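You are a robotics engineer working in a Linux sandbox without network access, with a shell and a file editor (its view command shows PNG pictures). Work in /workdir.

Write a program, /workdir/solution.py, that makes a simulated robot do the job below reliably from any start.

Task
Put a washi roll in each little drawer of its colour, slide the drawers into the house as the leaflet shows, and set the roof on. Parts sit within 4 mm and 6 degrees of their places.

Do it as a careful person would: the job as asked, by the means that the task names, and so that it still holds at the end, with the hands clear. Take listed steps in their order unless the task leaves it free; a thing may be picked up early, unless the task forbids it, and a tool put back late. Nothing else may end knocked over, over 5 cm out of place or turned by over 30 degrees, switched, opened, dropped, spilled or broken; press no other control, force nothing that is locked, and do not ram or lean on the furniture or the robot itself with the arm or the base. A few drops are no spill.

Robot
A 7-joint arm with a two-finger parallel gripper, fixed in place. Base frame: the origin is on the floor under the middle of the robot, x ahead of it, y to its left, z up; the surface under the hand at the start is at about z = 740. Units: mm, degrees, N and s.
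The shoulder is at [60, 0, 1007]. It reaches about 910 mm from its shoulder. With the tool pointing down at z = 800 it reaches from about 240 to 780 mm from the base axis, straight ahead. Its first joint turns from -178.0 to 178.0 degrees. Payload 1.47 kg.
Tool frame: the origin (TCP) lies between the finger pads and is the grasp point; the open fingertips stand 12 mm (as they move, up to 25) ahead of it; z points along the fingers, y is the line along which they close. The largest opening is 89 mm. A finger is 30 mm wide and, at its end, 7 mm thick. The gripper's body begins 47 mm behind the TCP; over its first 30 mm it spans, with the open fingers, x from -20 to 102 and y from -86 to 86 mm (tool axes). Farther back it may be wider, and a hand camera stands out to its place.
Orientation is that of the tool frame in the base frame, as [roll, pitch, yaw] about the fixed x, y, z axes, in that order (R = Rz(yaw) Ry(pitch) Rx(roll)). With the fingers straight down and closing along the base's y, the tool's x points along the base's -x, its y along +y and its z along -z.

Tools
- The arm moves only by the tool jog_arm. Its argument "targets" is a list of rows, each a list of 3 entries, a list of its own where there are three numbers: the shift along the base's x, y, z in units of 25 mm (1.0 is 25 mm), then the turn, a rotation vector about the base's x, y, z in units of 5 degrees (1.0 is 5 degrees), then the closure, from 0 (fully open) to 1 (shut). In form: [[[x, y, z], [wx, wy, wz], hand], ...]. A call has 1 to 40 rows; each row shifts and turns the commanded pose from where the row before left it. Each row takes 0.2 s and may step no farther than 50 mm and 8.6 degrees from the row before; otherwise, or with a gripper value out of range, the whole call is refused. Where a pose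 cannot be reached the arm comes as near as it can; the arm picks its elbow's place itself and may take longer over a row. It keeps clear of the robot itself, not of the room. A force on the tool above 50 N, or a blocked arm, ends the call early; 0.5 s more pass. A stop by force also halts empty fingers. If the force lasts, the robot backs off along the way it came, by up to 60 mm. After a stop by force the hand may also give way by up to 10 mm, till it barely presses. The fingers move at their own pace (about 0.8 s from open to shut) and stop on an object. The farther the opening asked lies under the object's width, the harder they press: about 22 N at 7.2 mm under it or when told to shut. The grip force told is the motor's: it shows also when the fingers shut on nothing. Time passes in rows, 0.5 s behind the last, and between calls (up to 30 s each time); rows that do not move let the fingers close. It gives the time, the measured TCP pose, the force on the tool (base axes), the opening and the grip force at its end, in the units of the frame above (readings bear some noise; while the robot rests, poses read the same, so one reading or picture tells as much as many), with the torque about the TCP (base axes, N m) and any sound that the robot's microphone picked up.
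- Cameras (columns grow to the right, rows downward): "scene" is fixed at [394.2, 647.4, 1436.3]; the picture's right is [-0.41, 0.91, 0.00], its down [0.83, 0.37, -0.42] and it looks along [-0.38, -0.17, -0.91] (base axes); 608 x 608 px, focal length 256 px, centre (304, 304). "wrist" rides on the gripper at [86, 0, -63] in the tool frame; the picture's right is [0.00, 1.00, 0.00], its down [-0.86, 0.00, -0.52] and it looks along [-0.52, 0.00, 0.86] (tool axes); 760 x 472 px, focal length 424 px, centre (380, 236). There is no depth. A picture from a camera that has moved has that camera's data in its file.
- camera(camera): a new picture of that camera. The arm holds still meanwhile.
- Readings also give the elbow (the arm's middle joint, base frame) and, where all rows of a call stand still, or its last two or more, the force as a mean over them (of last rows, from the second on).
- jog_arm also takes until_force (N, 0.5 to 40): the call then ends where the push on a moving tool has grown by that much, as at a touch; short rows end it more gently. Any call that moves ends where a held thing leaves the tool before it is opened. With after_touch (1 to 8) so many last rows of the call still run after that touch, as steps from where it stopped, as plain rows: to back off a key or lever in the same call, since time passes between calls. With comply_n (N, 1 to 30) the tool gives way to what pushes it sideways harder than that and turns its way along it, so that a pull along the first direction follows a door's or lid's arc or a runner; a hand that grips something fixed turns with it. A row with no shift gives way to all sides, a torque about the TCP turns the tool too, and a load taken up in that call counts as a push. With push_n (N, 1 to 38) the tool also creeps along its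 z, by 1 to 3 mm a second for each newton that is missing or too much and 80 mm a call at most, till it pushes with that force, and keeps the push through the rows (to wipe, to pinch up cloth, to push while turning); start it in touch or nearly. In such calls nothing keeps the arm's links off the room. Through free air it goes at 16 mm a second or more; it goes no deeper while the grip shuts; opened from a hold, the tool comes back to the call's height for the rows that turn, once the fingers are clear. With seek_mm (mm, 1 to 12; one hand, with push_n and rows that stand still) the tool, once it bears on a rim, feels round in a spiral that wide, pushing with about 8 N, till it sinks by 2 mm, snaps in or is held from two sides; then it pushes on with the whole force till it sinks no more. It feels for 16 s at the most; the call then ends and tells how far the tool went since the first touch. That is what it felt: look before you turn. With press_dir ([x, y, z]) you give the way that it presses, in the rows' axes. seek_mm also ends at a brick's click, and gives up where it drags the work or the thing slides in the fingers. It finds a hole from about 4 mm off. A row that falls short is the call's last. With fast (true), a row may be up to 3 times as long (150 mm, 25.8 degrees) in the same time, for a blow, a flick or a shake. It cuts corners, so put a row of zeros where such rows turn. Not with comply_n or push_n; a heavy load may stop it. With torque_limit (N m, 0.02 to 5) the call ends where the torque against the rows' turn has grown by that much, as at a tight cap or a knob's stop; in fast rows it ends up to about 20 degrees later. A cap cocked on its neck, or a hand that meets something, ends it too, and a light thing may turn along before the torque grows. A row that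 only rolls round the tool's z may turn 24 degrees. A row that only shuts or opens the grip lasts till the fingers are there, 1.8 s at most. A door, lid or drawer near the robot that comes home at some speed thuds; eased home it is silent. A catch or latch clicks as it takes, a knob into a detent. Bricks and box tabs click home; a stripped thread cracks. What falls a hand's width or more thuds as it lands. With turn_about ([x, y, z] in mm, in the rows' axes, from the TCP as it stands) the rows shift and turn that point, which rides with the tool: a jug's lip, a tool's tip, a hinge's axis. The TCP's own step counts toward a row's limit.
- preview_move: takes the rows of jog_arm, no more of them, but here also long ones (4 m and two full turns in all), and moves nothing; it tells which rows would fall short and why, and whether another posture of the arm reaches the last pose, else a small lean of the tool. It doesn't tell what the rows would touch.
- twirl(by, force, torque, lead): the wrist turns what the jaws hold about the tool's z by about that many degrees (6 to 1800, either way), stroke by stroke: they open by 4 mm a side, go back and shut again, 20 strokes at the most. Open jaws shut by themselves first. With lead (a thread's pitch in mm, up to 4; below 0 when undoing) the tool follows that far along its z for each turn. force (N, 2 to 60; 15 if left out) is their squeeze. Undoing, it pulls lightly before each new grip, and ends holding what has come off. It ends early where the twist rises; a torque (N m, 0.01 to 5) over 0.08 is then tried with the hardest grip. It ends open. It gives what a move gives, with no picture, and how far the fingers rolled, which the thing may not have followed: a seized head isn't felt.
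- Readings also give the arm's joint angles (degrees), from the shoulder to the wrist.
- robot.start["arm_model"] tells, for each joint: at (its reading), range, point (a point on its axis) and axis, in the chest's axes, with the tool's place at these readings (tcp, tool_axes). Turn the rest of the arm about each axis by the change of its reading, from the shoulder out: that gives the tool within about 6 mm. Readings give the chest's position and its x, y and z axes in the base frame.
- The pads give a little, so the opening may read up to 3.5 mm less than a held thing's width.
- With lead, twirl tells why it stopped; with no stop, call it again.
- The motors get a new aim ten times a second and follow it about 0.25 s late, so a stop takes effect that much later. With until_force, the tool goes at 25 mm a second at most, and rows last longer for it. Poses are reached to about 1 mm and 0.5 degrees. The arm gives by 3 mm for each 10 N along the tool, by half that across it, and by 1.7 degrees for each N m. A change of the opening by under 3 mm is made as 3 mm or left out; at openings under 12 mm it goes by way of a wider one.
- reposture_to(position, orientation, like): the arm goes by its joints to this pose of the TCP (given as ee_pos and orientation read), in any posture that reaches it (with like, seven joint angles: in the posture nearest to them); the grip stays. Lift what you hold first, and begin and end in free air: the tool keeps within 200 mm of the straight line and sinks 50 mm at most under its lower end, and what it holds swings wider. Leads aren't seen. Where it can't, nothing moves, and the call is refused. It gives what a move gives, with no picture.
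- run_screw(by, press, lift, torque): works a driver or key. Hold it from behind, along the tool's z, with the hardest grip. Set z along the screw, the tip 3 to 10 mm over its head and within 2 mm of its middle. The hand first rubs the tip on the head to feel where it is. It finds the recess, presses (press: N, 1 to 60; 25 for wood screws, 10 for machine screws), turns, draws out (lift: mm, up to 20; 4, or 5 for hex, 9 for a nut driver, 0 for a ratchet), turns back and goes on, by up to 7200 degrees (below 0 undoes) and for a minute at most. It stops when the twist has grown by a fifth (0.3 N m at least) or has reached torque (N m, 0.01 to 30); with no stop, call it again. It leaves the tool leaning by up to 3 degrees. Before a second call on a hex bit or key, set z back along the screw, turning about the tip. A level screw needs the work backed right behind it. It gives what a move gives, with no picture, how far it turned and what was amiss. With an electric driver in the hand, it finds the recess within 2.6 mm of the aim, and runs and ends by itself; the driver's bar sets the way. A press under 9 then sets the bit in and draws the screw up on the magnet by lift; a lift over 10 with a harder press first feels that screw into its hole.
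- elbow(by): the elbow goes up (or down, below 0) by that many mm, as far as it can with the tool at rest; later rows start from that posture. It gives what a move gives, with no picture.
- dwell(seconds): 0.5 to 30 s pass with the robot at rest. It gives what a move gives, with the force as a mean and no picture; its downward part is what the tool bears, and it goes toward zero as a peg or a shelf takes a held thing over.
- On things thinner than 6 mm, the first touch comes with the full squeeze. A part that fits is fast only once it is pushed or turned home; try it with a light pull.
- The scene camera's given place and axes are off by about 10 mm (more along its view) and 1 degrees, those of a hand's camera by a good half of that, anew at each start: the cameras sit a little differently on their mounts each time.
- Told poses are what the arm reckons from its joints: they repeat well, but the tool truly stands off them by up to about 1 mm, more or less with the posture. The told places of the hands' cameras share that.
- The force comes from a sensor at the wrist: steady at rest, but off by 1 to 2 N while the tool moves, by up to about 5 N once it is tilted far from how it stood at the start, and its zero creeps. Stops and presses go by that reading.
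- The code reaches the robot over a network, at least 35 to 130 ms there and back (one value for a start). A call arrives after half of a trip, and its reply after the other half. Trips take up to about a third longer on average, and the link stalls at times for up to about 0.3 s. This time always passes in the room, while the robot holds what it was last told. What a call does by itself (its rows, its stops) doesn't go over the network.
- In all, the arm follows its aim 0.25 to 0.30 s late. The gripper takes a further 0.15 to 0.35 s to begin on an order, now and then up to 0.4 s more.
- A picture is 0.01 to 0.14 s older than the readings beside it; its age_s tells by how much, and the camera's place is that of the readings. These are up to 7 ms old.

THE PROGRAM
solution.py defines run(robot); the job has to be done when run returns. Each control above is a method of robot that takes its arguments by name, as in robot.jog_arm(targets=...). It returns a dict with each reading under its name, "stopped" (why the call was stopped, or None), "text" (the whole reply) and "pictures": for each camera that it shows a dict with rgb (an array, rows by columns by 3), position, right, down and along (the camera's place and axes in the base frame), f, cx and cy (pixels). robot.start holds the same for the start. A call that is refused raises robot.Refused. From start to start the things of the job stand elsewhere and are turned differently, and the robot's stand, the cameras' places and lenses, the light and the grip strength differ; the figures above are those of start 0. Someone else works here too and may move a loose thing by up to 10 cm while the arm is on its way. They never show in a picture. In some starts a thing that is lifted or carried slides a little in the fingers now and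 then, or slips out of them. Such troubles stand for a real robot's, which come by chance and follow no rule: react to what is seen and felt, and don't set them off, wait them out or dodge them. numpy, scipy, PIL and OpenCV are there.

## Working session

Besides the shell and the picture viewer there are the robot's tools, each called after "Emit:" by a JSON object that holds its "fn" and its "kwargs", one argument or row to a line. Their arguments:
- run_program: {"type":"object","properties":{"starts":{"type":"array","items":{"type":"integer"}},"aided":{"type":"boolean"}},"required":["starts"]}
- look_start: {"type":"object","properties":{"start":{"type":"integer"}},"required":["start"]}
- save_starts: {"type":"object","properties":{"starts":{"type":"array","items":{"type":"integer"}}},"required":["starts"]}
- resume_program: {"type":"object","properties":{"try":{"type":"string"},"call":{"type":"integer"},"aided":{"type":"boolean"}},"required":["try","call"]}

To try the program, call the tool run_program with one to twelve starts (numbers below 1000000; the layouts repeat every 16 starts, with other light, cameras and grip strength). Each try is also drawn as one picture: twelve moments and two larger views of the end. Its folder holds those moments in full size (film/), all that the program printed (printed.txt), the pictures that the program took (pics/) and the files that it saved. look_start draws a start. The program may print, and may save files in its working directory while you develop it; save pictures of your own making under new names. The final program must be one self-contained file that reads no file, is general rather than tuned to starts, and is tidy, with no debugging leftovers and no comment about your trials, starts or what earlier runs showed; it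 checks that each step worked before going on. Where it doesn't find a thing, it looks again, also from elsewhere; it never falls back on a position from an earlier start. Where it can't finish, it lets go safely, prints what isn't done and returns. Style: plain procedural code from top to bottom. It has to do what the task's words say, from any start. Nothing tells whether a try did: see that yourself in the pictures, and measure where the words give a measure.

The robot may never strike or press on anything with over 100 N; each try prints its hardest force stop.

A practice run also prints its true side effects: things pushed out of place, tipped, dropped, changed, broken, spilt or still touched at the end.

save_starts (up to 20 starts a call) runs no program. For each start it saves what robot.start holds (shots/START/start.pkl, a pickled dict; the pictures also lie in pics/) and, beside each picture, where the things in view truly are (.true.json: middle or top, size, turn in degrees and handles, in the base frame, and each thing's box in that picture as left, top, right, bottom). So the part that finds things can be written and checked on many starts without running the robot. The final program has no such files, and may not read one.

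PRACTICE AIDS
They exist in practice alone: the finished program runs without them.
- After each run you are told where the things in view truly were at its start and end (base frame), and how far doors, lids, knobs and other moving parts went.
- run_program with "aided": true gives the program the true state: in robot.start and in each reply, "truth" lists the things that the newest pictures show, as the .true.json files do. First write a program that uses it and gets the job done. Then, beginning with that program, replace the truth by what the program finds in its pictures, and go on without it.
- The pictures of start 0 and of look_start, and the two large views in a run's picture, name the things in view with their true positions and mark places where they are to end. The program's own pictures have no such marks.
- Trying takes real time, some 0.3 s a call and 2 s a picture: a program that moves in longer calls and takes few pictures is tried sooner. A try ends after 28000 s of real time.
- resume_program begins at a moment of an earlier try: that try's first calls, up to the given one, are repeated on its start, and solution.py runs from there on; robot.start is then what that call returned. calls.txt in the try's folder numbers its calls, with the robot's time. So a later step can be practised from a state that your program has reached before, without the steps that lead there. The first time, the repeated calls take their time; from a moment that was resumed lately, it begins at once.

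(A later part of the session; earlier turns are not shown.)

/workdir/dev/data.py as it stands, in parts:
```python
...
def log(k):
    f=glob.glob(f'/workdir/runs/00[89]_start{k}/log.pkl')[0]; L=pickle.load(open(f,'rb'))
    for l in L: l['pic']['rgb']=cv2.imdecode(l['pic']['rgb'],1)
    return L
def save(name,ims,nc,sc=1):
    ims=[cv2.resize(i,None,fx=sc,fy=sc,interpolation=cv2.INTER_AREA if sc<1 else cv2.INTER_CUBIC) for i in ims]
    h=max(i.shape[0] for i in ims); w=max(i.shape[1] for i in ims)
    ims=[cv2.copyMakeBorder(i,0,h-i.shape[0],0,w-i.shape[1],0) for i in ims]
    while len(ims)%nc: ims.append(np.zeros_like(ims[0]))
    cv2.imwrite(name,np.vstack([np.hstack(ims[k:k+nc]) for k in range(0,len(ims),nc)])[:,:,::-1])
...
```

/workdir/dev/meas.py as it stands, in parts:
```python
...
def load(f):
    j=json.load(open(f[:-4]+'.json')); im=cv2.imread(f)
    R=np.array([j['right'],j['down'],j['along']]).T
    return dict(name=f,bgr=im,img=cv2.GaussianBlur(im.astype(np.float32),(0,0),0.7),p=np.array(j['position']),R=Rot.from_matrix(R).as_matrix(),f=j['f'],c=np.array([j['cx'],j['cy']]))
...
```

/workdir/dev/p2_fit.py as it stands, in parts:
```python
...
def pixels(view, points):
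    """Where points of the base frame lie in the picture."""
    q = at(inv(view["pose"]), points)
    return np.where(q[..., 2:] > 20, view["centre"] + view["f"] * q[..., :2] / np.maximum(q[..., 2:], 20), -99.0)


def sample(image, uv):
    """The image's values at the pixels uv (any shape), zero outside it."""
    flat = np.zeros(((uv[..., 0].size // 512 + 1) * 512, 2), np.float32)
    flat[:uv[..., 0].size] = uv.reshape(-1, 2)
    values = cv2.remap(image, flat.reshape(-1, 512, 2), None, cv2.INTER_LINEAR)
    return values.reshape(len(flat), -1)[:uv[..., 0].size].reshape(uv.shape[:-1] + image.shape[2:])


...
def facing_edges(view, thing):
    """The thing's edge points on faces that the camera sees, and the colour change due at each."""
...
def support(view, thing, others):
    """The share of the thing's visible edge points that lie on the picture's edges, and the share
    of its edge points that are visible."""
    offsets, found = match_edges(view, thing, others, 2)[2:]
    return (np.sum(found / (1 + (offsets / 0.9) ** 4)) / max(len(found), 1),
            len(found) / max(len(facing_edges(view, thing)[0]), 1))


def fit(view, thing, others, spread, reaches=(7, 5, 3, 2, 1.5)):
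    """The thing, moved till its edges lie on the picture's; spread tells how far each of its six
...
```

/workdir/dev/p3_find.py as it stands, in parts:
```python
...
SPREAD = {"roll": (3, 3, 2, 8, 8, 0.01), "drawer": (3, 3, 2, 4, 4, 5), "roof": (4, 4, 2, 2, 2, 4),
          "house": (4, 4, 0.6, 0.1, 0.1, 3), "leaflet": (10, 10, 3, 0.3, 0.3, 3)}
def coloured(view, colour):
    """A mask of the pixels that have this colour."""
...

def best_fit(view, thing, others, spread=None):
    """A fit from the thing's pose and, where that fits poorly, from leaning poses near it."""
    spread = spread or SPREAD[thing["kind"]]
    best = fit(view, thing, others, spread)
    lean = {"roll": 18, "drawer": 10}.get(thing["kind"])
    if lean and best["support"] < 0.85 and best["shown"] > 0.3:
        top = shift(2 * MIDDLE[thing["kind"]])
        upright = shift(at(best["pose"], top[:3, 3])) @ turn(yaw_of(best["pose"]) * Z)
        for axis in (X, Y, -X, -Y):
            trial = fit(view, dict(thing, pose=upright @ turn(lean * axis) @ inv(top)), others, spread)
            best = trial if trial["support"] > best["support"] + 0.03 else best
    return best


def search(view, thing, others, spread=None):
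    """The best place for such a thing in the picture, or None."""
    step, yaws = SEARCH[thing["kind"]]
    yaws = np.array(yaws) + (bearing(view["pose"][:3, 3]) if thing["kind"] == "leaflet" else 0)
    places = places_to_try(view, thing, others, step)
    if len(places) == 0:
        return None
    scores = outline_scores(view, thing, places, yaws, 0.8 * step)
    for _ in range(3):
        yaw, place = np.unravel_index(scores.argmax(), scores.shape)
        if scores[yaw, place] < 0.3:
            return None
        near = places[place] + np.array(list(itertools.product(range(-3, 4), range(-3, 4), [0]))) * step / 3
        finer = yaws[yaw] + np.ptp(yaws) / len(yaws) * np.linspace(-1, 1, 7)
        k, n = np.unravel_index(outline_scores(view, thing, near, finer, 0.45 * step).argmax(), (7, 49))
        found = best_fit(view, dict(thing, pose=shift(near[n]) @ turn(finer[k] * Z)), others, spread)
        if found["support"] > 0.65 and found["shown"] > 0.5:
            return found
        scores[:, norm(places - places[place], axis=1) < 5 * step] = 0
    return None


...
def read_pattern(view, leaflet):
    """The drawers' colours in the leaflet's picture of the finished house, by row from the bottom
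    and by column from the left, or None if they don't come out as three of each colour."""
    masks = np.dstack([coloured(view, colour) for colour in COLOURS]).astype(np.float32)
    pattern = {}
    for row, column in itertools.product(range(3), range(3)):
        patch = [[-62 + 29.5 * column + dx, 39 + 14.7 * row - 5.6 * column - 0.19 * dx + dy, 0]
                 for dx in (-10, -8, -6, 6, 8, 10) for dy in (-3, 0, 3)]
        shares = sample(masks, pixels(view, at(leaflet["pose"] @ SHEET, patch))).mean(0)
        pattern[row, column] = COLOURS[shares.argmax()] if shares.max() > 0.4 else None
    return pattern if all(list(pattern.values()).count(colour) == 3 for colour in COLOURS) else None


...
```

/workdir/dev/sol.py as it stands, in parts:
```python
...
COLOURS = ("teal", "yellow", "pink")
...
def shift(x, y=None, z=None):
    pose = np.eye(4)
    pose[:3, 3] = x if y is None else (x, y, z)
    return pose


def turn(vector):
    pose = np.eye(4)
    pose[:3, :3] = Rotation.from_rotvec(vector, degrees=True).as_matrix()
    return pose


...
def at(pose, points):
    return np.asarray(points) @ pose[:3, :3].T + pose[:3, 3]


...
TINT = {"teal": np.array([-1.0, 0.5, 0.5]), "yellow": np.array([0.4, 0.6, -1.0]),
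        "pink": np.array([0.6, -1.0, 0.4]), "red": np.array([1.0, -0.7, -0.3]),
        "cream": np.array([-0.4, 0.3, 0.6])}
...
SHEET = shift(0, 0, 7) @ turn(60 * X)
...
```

```bash
cd /workdir && cat dev/base.py dev/data.py dev/t7.py; cat dev/build.sh build.sh 2>/dev/null; cat solution.py | tail -80
```

```text
import numpy as np, cv2, time, pickle, os, sys
from scipy.spatial.transform import Rotation as Rot
FLIP=np.diag([1.,-1,-1])
S=np.array([60,0,1007.])
def pose_of(r):
    return np.array(r['ee_pos'],float), Rot.from_euler('xyz', r['orientation'], degrees=True).as_matrix()
def Rz(a): return Rot.from_euler('z',a,degrees=True).as_matrix()
def down(yaw, tilt=0.0):
    return Rz(yaw)@FLIP@Rot.from_euler('y',tilt,degrees=True).as_matrix()
def wrap(a): return (a+180)%360-180
def az(p): return np.degrees(np.arctan2(p[1],p[0]-60))
def pol(r,t,z): return np.array([60+r*np.cos(np.radians(t)),r*np.sin(np.radians(t)),z])
def stretch(p,R):
    z=R[:,2]; F=p-247*z-S; u=F-(F@z)*z; return np.linalg.norm(F-76*u/np.linalg.norm(u))
def split(R):
    q=Rot.from_matrix(R@FLIP).as_quat(); yaw=np.degrees(2*np.arctan2(q[2],q[3]))
    return yaw,Rot.from_matrix(FLIP@Rz(-yaw)@R).as_rotvec(degrees=True)
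def cam_pose(target,yaw,dist,tilt):
    R=down(yaw,tilt); return np.array(target,float)-R@np.array([-0.5176,0,0.8555])*dist-R@np.array([86,0,-63]),R
class Arm:
    def __init__(s,robot):
        s.r=robot; s.last=robot.start; s.p,s.R=pose_of(robot.start); s.g=0.0
    def rows(s,way,step=40,side=0):
        p0,R0=s.p,s.R; j7=s.last['joint angles'][6]; rows=[]
        for p,R in way:
            p=np.array(p,float); y0,a0=split(R0); y1,a1=split(R)
            r0=wrap(az(p0)-y0); r0+=360*round((j7-r0)/360); r1=wrap(az(p)-y1)
            if abs(r1)>165: r1+=360*round(((side*180 or r0)-r1)/360) if (side or abs(r0)>90) else 0
            y0=az(p0)-r0; y1=az(p0)+wrap(az(p)-az(p0))-r1
            n=int(max(1,np.ceil(np.linalg.norm(p-p0)/step),np.ceil((abs(y1-y0)+np.linalg.norm(a1-a0))/8))); Q=R0
            for k in range(1,n+1):
                u=k/n; N=Rz(y0+(y1-y0)*u)@FLIP@Rot.from_rotvec(a0+(a1-a0)*u,degrees=True).as_matrix()
                rows.append([list((p-p0)/n/25),list(Rot.from_matrix(N@Q.T).as_rotvec(degrees=True)/5),s.g]); Q=N
            p0,R0,j7=p,R,r1
        return rows
    def preview(s,way):
        rows=s.rows(way); k=int(np.ceil(len(rows)/40)); m=[]
        for i in range(0,len(rows),k):
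            Q=Rot.identity()
            for r in rows[i:i+k]: Q=Rot.from_rotvec(np.array(r[1])*5,degrees=True)*Q
            m.append([list(np.sum([r[0] for r in rows[i:i+k]],0)),list(Q.as_rotvec(degrees=True)/5),s.g])
        return s.r.preview_move(targets=m)['text'],len(m)
    def move(s,p,R=None,g=None,step=40,side=0,hold=0,quiet=False,**kw):
        p=np.array(p,float); R=s.R if R is None else R
        if g is not None: s.g=g
        rows=s.rows([(p,R)],step,side)+[[[0,0,0],[0,0,0],s.g]]*hold
        for i in range(0,len(rows),40):
            s.last=s.r.jog_arm(targets=rows[i:i+40],**kw)
        q,Q=s.p,s.R=pose_of(s.last); e=Rot.from_matrix(Q@R.T).as_rotvec(degrees=True)
        if np.linalg.norm(q-p)>5 or np.linalg.norm(e)>3 or s.last['stopped']: print('  SHORT',s.last['stopped'],[l for l in s.last['text'].split('\n')[10:] if 'chest' not in l],np.round(q-p))
        if not quiet: print('move',np.round(p,1),'err',np.round(q-p,1),np.round(e,1),s.last['joint angles'],'el',s.last['elbow'],'t',s.last['clock'])
        return s.last
import pickle,glob,cv2,numpy as np
def log(k):
    f=glob.glob(f'/workdir/runs/00[89]_start{k}/log.pkl')[0]; L=pickle.load(open(f,'rb'))
    for l in L: l['pic']['rgb']=cv2.imdecode(l['pic']['rgb'],1)
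    return L
def save(name,ims,nc,sc=1):
    ims=[cv2.resize(i,None,fx=sc,fy=sc,interpolation=cv2.INTER_AREA if sc<1 else cv2.INTER_CUBIC) for i in ims]
    h=max(i.shape[0] for i in ims); w=max(i.shape[1] for i in ims)
    ims=[cv2.copyMakeBorder(i,0,h-i.shape[0],0,w-i.shape[1],0) for i in ims]
    while len(ims)%nc: ims.append(np.zeros_like(ims[0]))
    cv2.imwrite(name,np.vstack([np.hstack(ims[k:k+nc]) for k in range(0,len(ims),nc)])[:,:,::-1])
import sol
from sol import shift,turn,Z,Y,X,at
NO=np.zeros((0,4,4))
def tool(l):
    T=shift(l['tool'][0]); T[:3,:3]=l['tool'][1]; return T
def true_thing(t):
    n=t['name']; c=np.array(t.get('centre',[0,0,0]),float); R=turn(t.get('yaw',0)*Z)
    if n=='drawer house': k=('house','cream'); T=shift(c[0],c[1],740)@R
    elif 'tray' in n: k=('drawer',n.split()[0]); T=shift(c)@R@shift(0,5.5,-11)
    elif 'washi' in n: k=('roll',n.split()[0]); T=shift(c)@R@shift(0,0,-7.5)
    elif n=='card roof': k=('roof','red'); T=shift(c)@R@shift(0,0,-25.75)
    elif 'leaflet' in n: k=('leaflet','cream'); T=shift(c[0],c[1],740)@R@shift(0,-96,0)
    else: return None
    return dict(kind=k[0],colour=k[1],pose=T,tilt=t['tilt'])
def draw(view,things,sc=1,im=None):
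    im=np.clip(view['rgb'],0,255).astype(np.uint8) if im is None else im
    im=cv2.resize(im,None,fx=sc,fy=sc,interpolation=cv2.INTER_CUBIC)
    for t in things:
        P,n,o,f=sol.match_edges(view,t,NO,2)
        for uv,oo,ff in zip(sol.pixels(view,P),o,f):
            cv2.circle(im,tuple(np.round(((uv+.5)*sc-.5)*8).astype(int)),8,(0,255,0) if ff and abs(oo)<0.8 else (255,0,255),-1,cv2.LINE_AA,3)
    return im
from data import *; import time,sys
from sol import *
np.set_printoptions(linewidth=200,suppress=True)
M=pickle.load(open('mounts.pkl','rb')); ims=[]
for k in range(16,32):
    L=log(k); things=list_things(); t0=time.time(); out=[]
    for l in L:
        if l['tag'] not in('survey','leaflet'): continue
        v=make_view(l['pic'],tool(l),np.eye(4))
        f=search(v,things[0],NO); h=search(v,things[1],NO,(15,15,15,1.5,1.5,5))
        H=true_thing(L[0]['truth'][0]) if 0 else [true_thing(t) for x in L[:9] for t in x['truth'] if t['name']=='drawer house'][0]
        out.append(('L%d,%d/%.1f'%(*f['pose'][:2,3],f['shown']) if f else '-')+(' H%d'%norm(middle(h)-middle(H)) if h else ' -'))
        if f and l['tag']=='leaflet':
            out.append(''.join(c[0] for c in (read_pattern(v,f) or {0:'?'}).values()))
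    print(k,' | '.join(out),round(time.time()-t0,1))
#!/bin/bash
cd /workdir/dev; cat p[0-9]_*.py > sol.py
S=np.array([60,0,1007.])
def pose_of(r):
    return np.array(r['ee_pos'],float), Rot.from_euler('xyz', r['orientation'], degrees=True).as_matrix()
def Rz(a): return Rot.from_euler('z',a,degrees=True).as_matrix()
def down(yaw, tilt=0.0):
    return Rz(yaw)@FLIP@Rot.from_euler('y',tilt,degrees=True).as_matrix()
def wrap(a): return (a+180)%360-180
def az(p): return np.degrees(np.arctan2(p[1],p[0]-60))
def pol(r,t,z): return np.array([60+r*np.cos(np.radians(t)),r*np.sin(np.radians(t)),z])
def stretch(p,R):
    z=R[:,2]; F=p-247*z-S; u=F-(F@z)*z; return np.linalg.norm(F-76*u/np.linalg.norm(u))
def split(R):
    q=Rot.from_matrix(R@FLIP).as_quat(); yaw=np.degrees(2*np.arctan2(q[2],q[3]))
    return yaw,Rot.from_matrix(FLIP@Rz(-yaw)@R).as_rotvec(degrees=True)
def cam_pose(target,yaw,dist,tilt):
    R=down(yaw,tilt); return np.array(target,float)-R@np.array([-0.5176,0,0.8555])*dist-R@np.array([86,0,-63]),R
class Arm:
    def __init__(s,robot):
        s.r=robot; s.last=robot.start; s.p,s.R=pose_of(robot.start); s.g=0.0
    def rows(s,way,step=40,side=0):
        p0,R0=s.p,s.R; j7=s.last['joint angles'][6]; rows=[]
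        for p,R in way:
            p=np.array(p,float); y0,a0=split(R0); y1,a1=split(R)
            r0=wrap(az(p0)-y0); r0+=360*round((j7-r0)/360); r1=wrap(az(p)-y1)
            if abs(r1)>165: r1+=360*round(((side*180 or r0)-r1)/360) if (side or abs(r0)>90) else 0
            y0=az(p0)-r0; y1=az(p0)+wrap(az(p)-az(p0))-r1
            n=int(max(1,np.ceil(np.linalg.norm(p-p0)/step),np.ceil((abs(y1-y0)+np.linalg.norm(a1-a0))/8))); Q=R0
            for k in range(1,n+1):
                u=k/n; N=Rz(y0+(y1-y0)*u)@FLIP@Rot.from_rotvec(a0+(a1-a0)*u,degrees=True).as_matrix()
                rows.append([list((p-p0)/n/25),list(Rot.from_matrix(N@Q.T).as_rotvec(degrees=True)/5),s.g]); Q=N
            p0,R0,j7=p,R,r1
        return rows
    def preview(s,way):
        rows=s.rows(way); k=int(np.ceil(len(rows)/40)); m=[]
        for i in range(0,len(rows),k):
            Q=Rot.identity()
            for r in rows[i:i+k]: Q=Rot.from_rotvec(np.array(r[1])*5,degrees=True)*Q
            m.append([list(np.sum([r[0] for r in rows[i:i+k]],0)),list(Q.as_rotvec(degrees=True)/5),s.g])
        return s.r.preview_move(targets=m)['text'],len(m)
    def move(s,p,R=None,g=None,step=40,side=0,hold=0,quiet=False,**kw):
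        p=np.array(p,float); R=s.R if R is None else R
        if g is not None: s.g=g
        rows=s.rows([(p,R)],step,side)+[[[0,0,0],[0,0,0],s.g]]*hold
        for i in range(0,len(rows),40):
            s.last=s.r.jog_arm(targets=rows[i:i+40],**kw)
        q,Q=s.p,s.R=pose_of(s.last); e=Rot.from_matrix(Q@R.T).as_rotvec(degrees=True)
        if np.linalg.norm(q-p)>5 or np.linalg.norm(e)>3 or s.last['stopped']: print('  SHORT',s.last['stopped'],[l for l in s.last['text'].split('\n')[10:] if 'chest' not in l],np.round(q-p))
        if not quiet: print('move',np.round(p,1),'err',np.round(q-p,1),np.round(e,1),s.last['joint angles'],'el',s.last['elbow'],'t',s.last['clock'])
        return s.last
def run(robot):
    a=Arm(robot); T=robot.start['truth']; H=np.array(T[0]['centre']); ah=az(H); log=[]
    def shot(tag):
        r=robot.camera(camera='wrist'); log.append(dict(tag=tag,pic=r['pictures']['wrist'],tool=pose_of(a.last),opening=a.last['opening'],truth=r['truth']))
    def eye(e,yaw,tilt):
        R=down(yaw,tilt); return e-R@np.array([86,0,-63]),R
    k=0
    for t in sorted({min(ah+d,108) for d in (-38,0,35,70)}):
        for tilt in ([15,45]+([72] if t==ah else []))[::(1 if k%2==0 else -1)]:
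            a.move(*eye(pol(530,t,1160),t,tilt),quiet=True); shot('survey' if tilt<60 else 'leaflet')
        k+=1
    a.move(pol(480,ah,980),down(ah),quiet=True)
    for rho,t in((150,-15),(90,20),(30,-15),(-30,30),(-90,-15),(-150,10)):
        for tilt in range(t,40,5):
            p,R=cam_pose(H+[0,0,10],ah-rho,230,tilt)
            if stretch(p,R)<625: a.move(p,R,quiet=True); shot('calib'); break
    dr=sorted([t for t in T if 'tray' in t['name']],key=lambda t:-t['tilt'])[:4]; ro=sorted([t for t in T if 'roll' in t['name']],key=lambda t:-t['tilt'])[:3]
    for t in dr+ro:
        c=np.array(t['centre']); yaw=t['yaw']-90 if 'tray' in t['name'] else az(c)
        for tilt in ([-10,0,10,-20] if 'tray' in t['name'] else [0,10,20,30]):
            R=down(yaw,tilt); p=c+[0,0,72]-R[:,2]*22+(R[:,0]*[16,16,0] if 'tray' in t['name'] else 0)
            if stretch(p+[0,0,45],R)<628:
                a.move(np.r_[a.p[:2],max(a.p[2],895)],quiet=True)
                if 'every' not in a.preview([(p+[0,0,45],R)])[0]:
                    robot.elbow(by=200); a.last=robot.dwell(seconds=0.5); a.p,a.R=pose_of(a.last)
                    ok='every' in a.preview([(p+[0,0,45],R)])[0]; print('elbow',ok)
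                    if not ok: break
                a.move(p+[0,0,45],R,g=0.35 if 'tray' in t['name'] else 0.5,quiet=True); a.move(p,quiet=True); shot(t['name']); break
    a.move(a.p+[0,0,50],quiet=True)
    for l in log: l['pic']['rgb']=cv2.imencode('.png',l['pic']['rgb'])[1]
    pickle.dump(log,open('log.pkl','wb'))
```

View /workdir/start0/pics/000_scene.png

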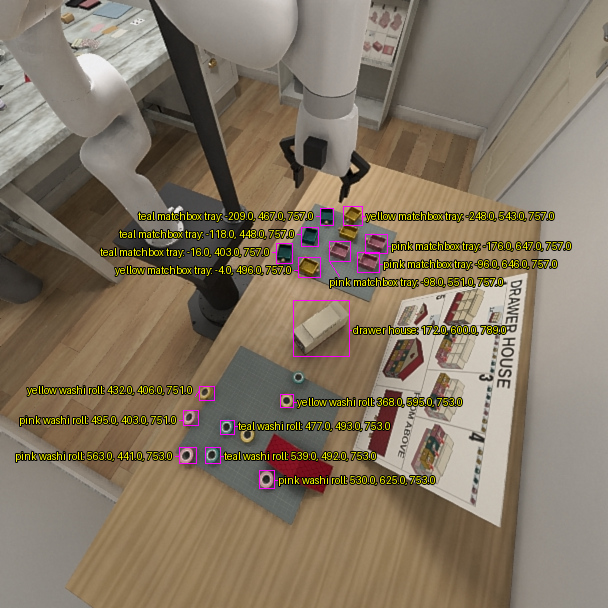

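```bash
cd /workdir/dev && cat > t8.py <<'EOF'
from data import *
L=log(20)
print([l['tag'] for l in L])
save('t.png',[l['pic']['rgb'] for l in L if l['tag'] in('survey','leaflet')][:9],3,0.6)
EOF
python t8.py
```

```text
['survey', 'survey', 'leaflet', 'survey', 'survey', 'survey', 'survey', 'survey', 'survey', 'calib', 'calib', 'calib', 'calib', 'calib', 'calib', 'yellow matchbox tray', 'pink matchbox tray', 'yellow matchbox tray', 'pink matchbox tray', 'yellow washi roll', 'yellow washi roll']
```

View /workdir/dev/t.png

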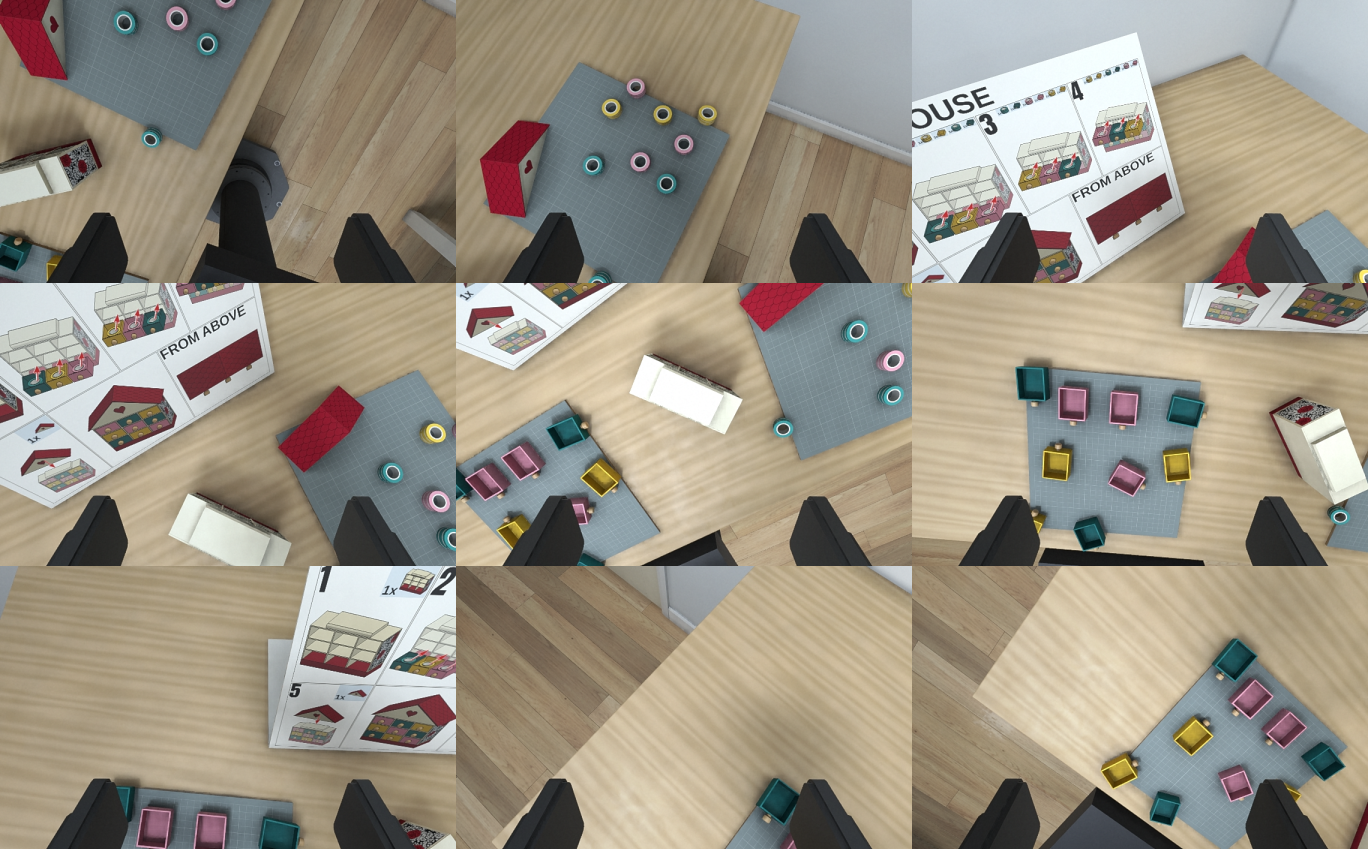

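```bash
cd /workdir/dev && python - <<'EOF'
import re
s=open('p3_find.py').read()
s=s.replace('''def best_fit(view, thing, others, spread=None):
    """A fit from the thing's pose and, where that fits poorly, from leaning poses near it."""
    spread = spread or SPREAD[thing["kind"]]
    best = fit(view, thing, others, spread)
''','''def best_fit(view, thing, others, spread=None):
    """A fit from the thing's pose and, where that fits poorly, from leaning poses near it."""
    spread = spread or SPREAD[thing["kind"]]
    if thing["kind"] == "leaflet":
        return fit(view, thing, others, spread, (24, 20, 16, 12, 9, 7, 5, 3, 2))
    best = fit(view, thing, others, spread)
''')
s=s.replace('''        found = best_fit(view, dict(thing, pose=shift(near[n]) @ turn(finer[k] * Z)), others, spread)
        if found["support"] > 0.65 and found["shown"] > 0.5:
            return found
''','''        found = max((best_fit(view, dict(thing, pose=shift(near[n]) @ turn((finer[k] + end) * Z)), others, spread)
                     for end in ((0, 180) if thing["kind"] == "house" else (0,))), key=lambda t: t["support"])
        if found["support"] > 0.65 and found["shown"] > (0.35 if thing["kind"] == "leaflet" else 0.5):
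            return found
''')
s=s.replace('''    masks = np.dstack([coloured(view, colour) for colour in COLOURS]).astype(np.float32)
    pattern = {}
    for row, column in itertools.product(range(3), range(3)):
        patch = [[-62 + 29.5 * column + dx, 39 + 14.7 * row - 5.6 * column - 0.19 * dx + dy, 0]
                 for dx in (-10, -8, -6, 6, 8, 10) for dy in (-3, 0, 3)]
        shares = sample(masks, pixels(view, at(leaflet["pose"] @ SHEET, patch))).mean(0)
        pattern[row, column] = COLOURS[shares.argmax()] if shares.max() > 0.4 else None
''','''    pattern = {}
    for row, column in itertools.product(range(3), range(3)):
        patch = [[-64.5 + 29.5 * column + dx, 40.5 + 14.7 * row - 5.6 * column - 0.19 * dx + dy, 0]
                 for dx in (-10, -8, -6, 6, 8, 10) for dy in (-3, 0, 3)]
        uv = pixels(view, at(leaflet["pose"] @ SHEET, patch))
        keys = [np.median(sample(view["log"], uv) @ TINT[colour]) for colour in COLOURS]
        pattern[row, column] = COLOURS[np.argmax(keys)] if max(keys) > 0.1 and sample(view["free"], uv).all() else None
''')
s=s.replace('''    spot''','''    spot''')
open('p3_find.py','w').write(s)
s=open('p2_fit.py').read()
s=s.replace('''    return (np.sum(found / (1 + (offsets / 0.9) ** 4)) / max(len(found), 1),
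            len(found) / max(len(facing_edges(view, thing)[0]), 1))''','''    return (np.sum(found / (1 + (offsets / 0.9) ** 4)) / max(len(found), 25),
            len(found) / max(len(facing_edges(view, thing)[0]), 1))''')
open('p2_fit.py','w').write(s)
EOF
./build.sh && sed -i 's/f=search(v,things\[0\],NO)/f=search(v,things[0],NO,(15,15,15,1.5,1.5,5))/' t7.py && time python t7.py
```

```text
16 - - | - - | L193,771/0.9 - | typyptpty | L192,777/0.4 H5 | - - | - - | - - 1.2
17 - - | - - | L167,697/0.9 - | typyptpty | L170,704/0.5 H13 | - H13 | - H11 | - - 3.0
18 - H5 | - - | L173,697/0.9 - | typyptpty | L173,697/0.5 H5 | - H4 | - H4 | - - 2.7
19 - - | - - | L171,781/1.0 - | typyptpty | L169,780/0.4 H9 | - H9 | - H9 | - H10 2.3
20 - H4 | - - | L638,-215/0.5 - | ? | L640,-218/0.5 H4 | - H5 | - H6 | L640,-220/0.4 - | - - | - - 4.4
21 - H12 | - - | - - | - - | - H14 | - - | L638,-172/0.5 - | - - | - - 2.6
22 - H13 | - - | L109,706/0.6 - | ? | L110,705/0.4 H9 | - H10 | - H10 | L102,699/0.4 - 2.7
23 - - | - - | L188,745/1.0 - | typyptpty | L185,751/0.5 H6 | - H5 | - H6 | - H5 2.2
24 - H13 | - - | L143,681/0.6 - | ? | L143,677/0.5 H14 | - H15 | - H14 | - - | - - | - H14 4.7
25 - - | - - | L133,720/0.9 - | typyptpty | L132,720/0.5 H4 | - H3 | - H3 | - H3 2.5
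26 - - | - - | L251,717/1.0 - | typyptpty | L253,721/0.5 H7 | - H8 | - H7 | - - 2.1
27 - - | - - | - - | L631,-142/0.5 - | - H6 | - H12 | - - | - - | - - 3.6
28 L304,519/0.5 H6 | - - | L139,657/0.6 - | ? | L142,660/0.5 H6 | - H6 | - H7 | - - | - - | - H7 4.7
29 - H7 | - - | L247,694/0.9 - | typyptpty | L246,698/0.5 H5 | - H5 | - H4 | - - 2.0
30 - H21 | - - | L171,680/0.8 - | ? | L171,673/0.5 H17 | L-110,580/0.5 H19 | - H14 | - - 2.2
31 - - | - - | L542,602/0.8 - | typyptpty | L544,609/0.4 H12 | - - | - - | - - | - - | - - 4.4
real	0m49.627s
user	1m2.343s
sys	0m0.200s
```

```bash
cd /workdir/dev && cat lay.py | head -30; ls ../shots | head -30; ls ../shots/0 ../shots/0/pics; python - <<'EOF'
import json,glob,numpy as np
for k in range(16):
    f=glob.glob(f'/workdir/shots/{k}/pics/*scene*.true.json')
    T=json.load(open(f[0]))
    T=T if isinstance(T,list) else T[list(T)[0]]
    out=[]
    for t in T:
        if 'tray' in t['name']:
            c=t['centre']; a=np.degrees(np.arctan2(c[1],c[0]-60)); r=np.hypot(c[0]-60,c[1])
            if a>108 or r<330 or r>690: out.append('%d@%d rho%d'%(r,a,(a-(t['yaw']-90)+180)%360-180))
    h=T[0]['centre']
    print(k,'H %d@%d'%(np.hypot(h[0]-60,h[1]),np.degrees(np.arctan2(h[1],h[0]-60))),out)
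EOF
```

```text
import pickle,numpy as np,cv2,json
def proj(p,P):
    d=P-p['position']; z=d@p['along']; return np.stack([p['cx']+p['f']*(d@p['right'])/z,p['cy']+p['f']*(d@p['down'])/z],-1)
tiles=[]
for i in range(16):
    s=pickle.load(open(f'shots/{i}/start.pkl','rb'))
    t=json.load(open(f'shots/{i}/pics/000_scene.true.json'))['things']
    rad=lambda x: np.hypot(x['centre'][0]-60,x['centre'][1]); az=lambda x: np.degrees(np.arctan2(x['centre'][1],x['centre'][0]-60))
    h=t[0]; T=[x for x in t if 'tray' in x['name']]; R=[x for x in t if 'roll' in x['name']]
    print(i,'house r%.0f az%.0f front-rel %.0f'%(rad(h),az(h),(h['yaw']-90-az(h)+180)%360-180),'| trays r %.0f..%.0f az %.0f..%.0f'%(min(map(rad,T)),max(map(rad,T)),min(map(az,T)),max(map(az,T))),'tilt',[x['tilt'] for x in T if x['tilt']],'| rolls r %.0f..%.0f az %.0f..%.0f'%(min(map(rad,R)),max(map(rad,R)),min(map(az,R)),max(map(az,R))),[x['tilt'] for x in R if x['tilt']],'start az %.0f'%np.degrees(np.arctan2(s['ee_pos'][1],s['ee_pos'][0]-60)))
    a=np.radians(az(h)); e1=np.array([np.sin(a),-np.cos(a),0]); e2=np.array([np.cos(a),np.sin(a),0])
    U,V=np.meshgrid(np.arange(-600,600,2.5),np.arange(900,150,-2.5))
    P=np.array([60,0,750])+U[...,None]*e1+V[...,None]*e2
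    uv=proj(s['pictures']['scene'],P).astype(np.float32)
    im=cv2.remap(s['pictures']['scene']['rgb'],uv[...,0],uv[...,1],cv2.INTER_LINEAR)[:,:,::-1].copy()
    cv2.circle(im,(240,360),int(720/2.5),(255,0,255),1)
    c=np.array(h['centre'])-[60,0,0]; f=np.array([np.sin(np.radians(h['yaw'])),-np.cos(np.radians(h['yaw'])),0])
    px=lambda q:(int((q@e1+600)/2.5),int((900-q@e2)/2.5))
    cv2.line(im,px(c),px(c+190*f),(255,0,0),2); cv2.putText(im,str(i),(5,25),0,0.8,(0,0,255),2)
    tiles.append(im)
cv2.imwrite('dev/t.png',np.vstack([np.hstack(tiles[k:k+4]) for k in range(0,16,4)]))
0
1
10
11
12
13
14
15
2
3
4
5
6
7
8
9
../shots/0:
pics
start.pkl

../shots/0/pics:
000_scene.json
000_scene.png
000_scene.true.json
000_wrist.json
000_wrist.png
000_wrist.true.jsonTraceback (most recent call last):
  File "<stdin>", line 7, in <module>
TypeError: 'float' object is not iterable
```

```bash
cd /workdir/dev && python - <<'EOF'
import json,glob,numpy as np
for k in range(16):
    T=json.load(open(f'/workdir/shots/{k}/pics/000_scene.true.json'))['things']
    out=[]
    for t in T:
        if 'tray' in t['name']:
            c=t['centre']; a=np.degrees(np.arctan2(c[1],c[0]-60)); r=np.hypot(c[0]-60,c[1])
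            if a>108 or r<330 or r>690: out.append('%d@%d rho%d'%(r,a,(a-(t['yaw']-90)+180)%360-180))
    h=T[0]['centre']
    print(k,'H %d@%d'%(np.hypot(h[0]-60,h[1]),np.degrees(np.arctan2(h[1],h[0]-60))),', '.join(out))
print(T[0],T[1])
EOF
cd /workdir && python dev/lay.py >/dev/null
```

```text
0 H 610@79 538@119 rho98, 624@119 rho130, 688@110 rho-158, 482@111 rho-75
1 H 564@81 468@115 rho27, 450@108 rho-162, 638@111 rho-72
2 H 514@78 477@125 rho-115, 387@111 rho-63, 636@109 rho-160, 586@119 rho129
3 H 576@85 516@126 rho-98, 500@115 rho41, 699@114 rho-120, 701@94 rho50
4 H 474@-29 220@30 rho-173, 304@47 rho67, 318@9 rho123
5 H 442@-33 226@28 rho-117, 254@-7 rho122
6 H 467@76 413@128 rho105, 582@111 rho-158, 495@139 rho116, 616@118 rho-151, 510@115 rho-88, 339@109 rho-30
7 H 570@80 623@109 rho-160, 535@113 rho-156
8 H 504@72 425@135 rho-3, 566@108 rho-162, 514@129 rho62, 615@118 rho-88, 477@112 rho-158, 372@112 rho-112
9 H 566@82 476@124 rho-154, 631@110 rho-168, 607@125 rho-160, 652@117 rho-161, 538@112 rho-166, 498@134 rho-54
10 H 531@77 441@122 rho-53, 555@122 rho29, 624@109 rho-156
11 H 383@-15 248@35 rho48
12 H 471@72 433@137 rho-142, 351@119 rho164, 573@108 rho-162, 519@132 rho-126, 604@116 rho-154, 484@112 rho-158
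13 H 504@75 489@123 rho-125, 328@106 rho148, 403@118 rho20, 579@109 rho-163
14 H 493@73 572@108 rho-161, 606@116 rho74, 465@109 rho16, 329@107 rho-175
15 H 613@52 721@70 rho-154, 758@76 rho-148, 707@63 rho-23
{'name': 'drawer house', 'centre': [434.0, 486.0, 789.0], 'size': [138.0, 53.0, 98.0], 'yaw': 178.0, 'tilt': 0, 'foot_top_z': [740.0, 838.0], 'box': [213, 108, 224, 127]} {'name': 'teal matchbox tray', 'centre': [84.0, 542.0, 756.0], 'size': [42.0, 61.0, 22.0], 'yaw': 29.0, 'tilt': 12, 'foot_top_z': [739.0, 773.0], 'box': [215, 140, 224, 147]}
```

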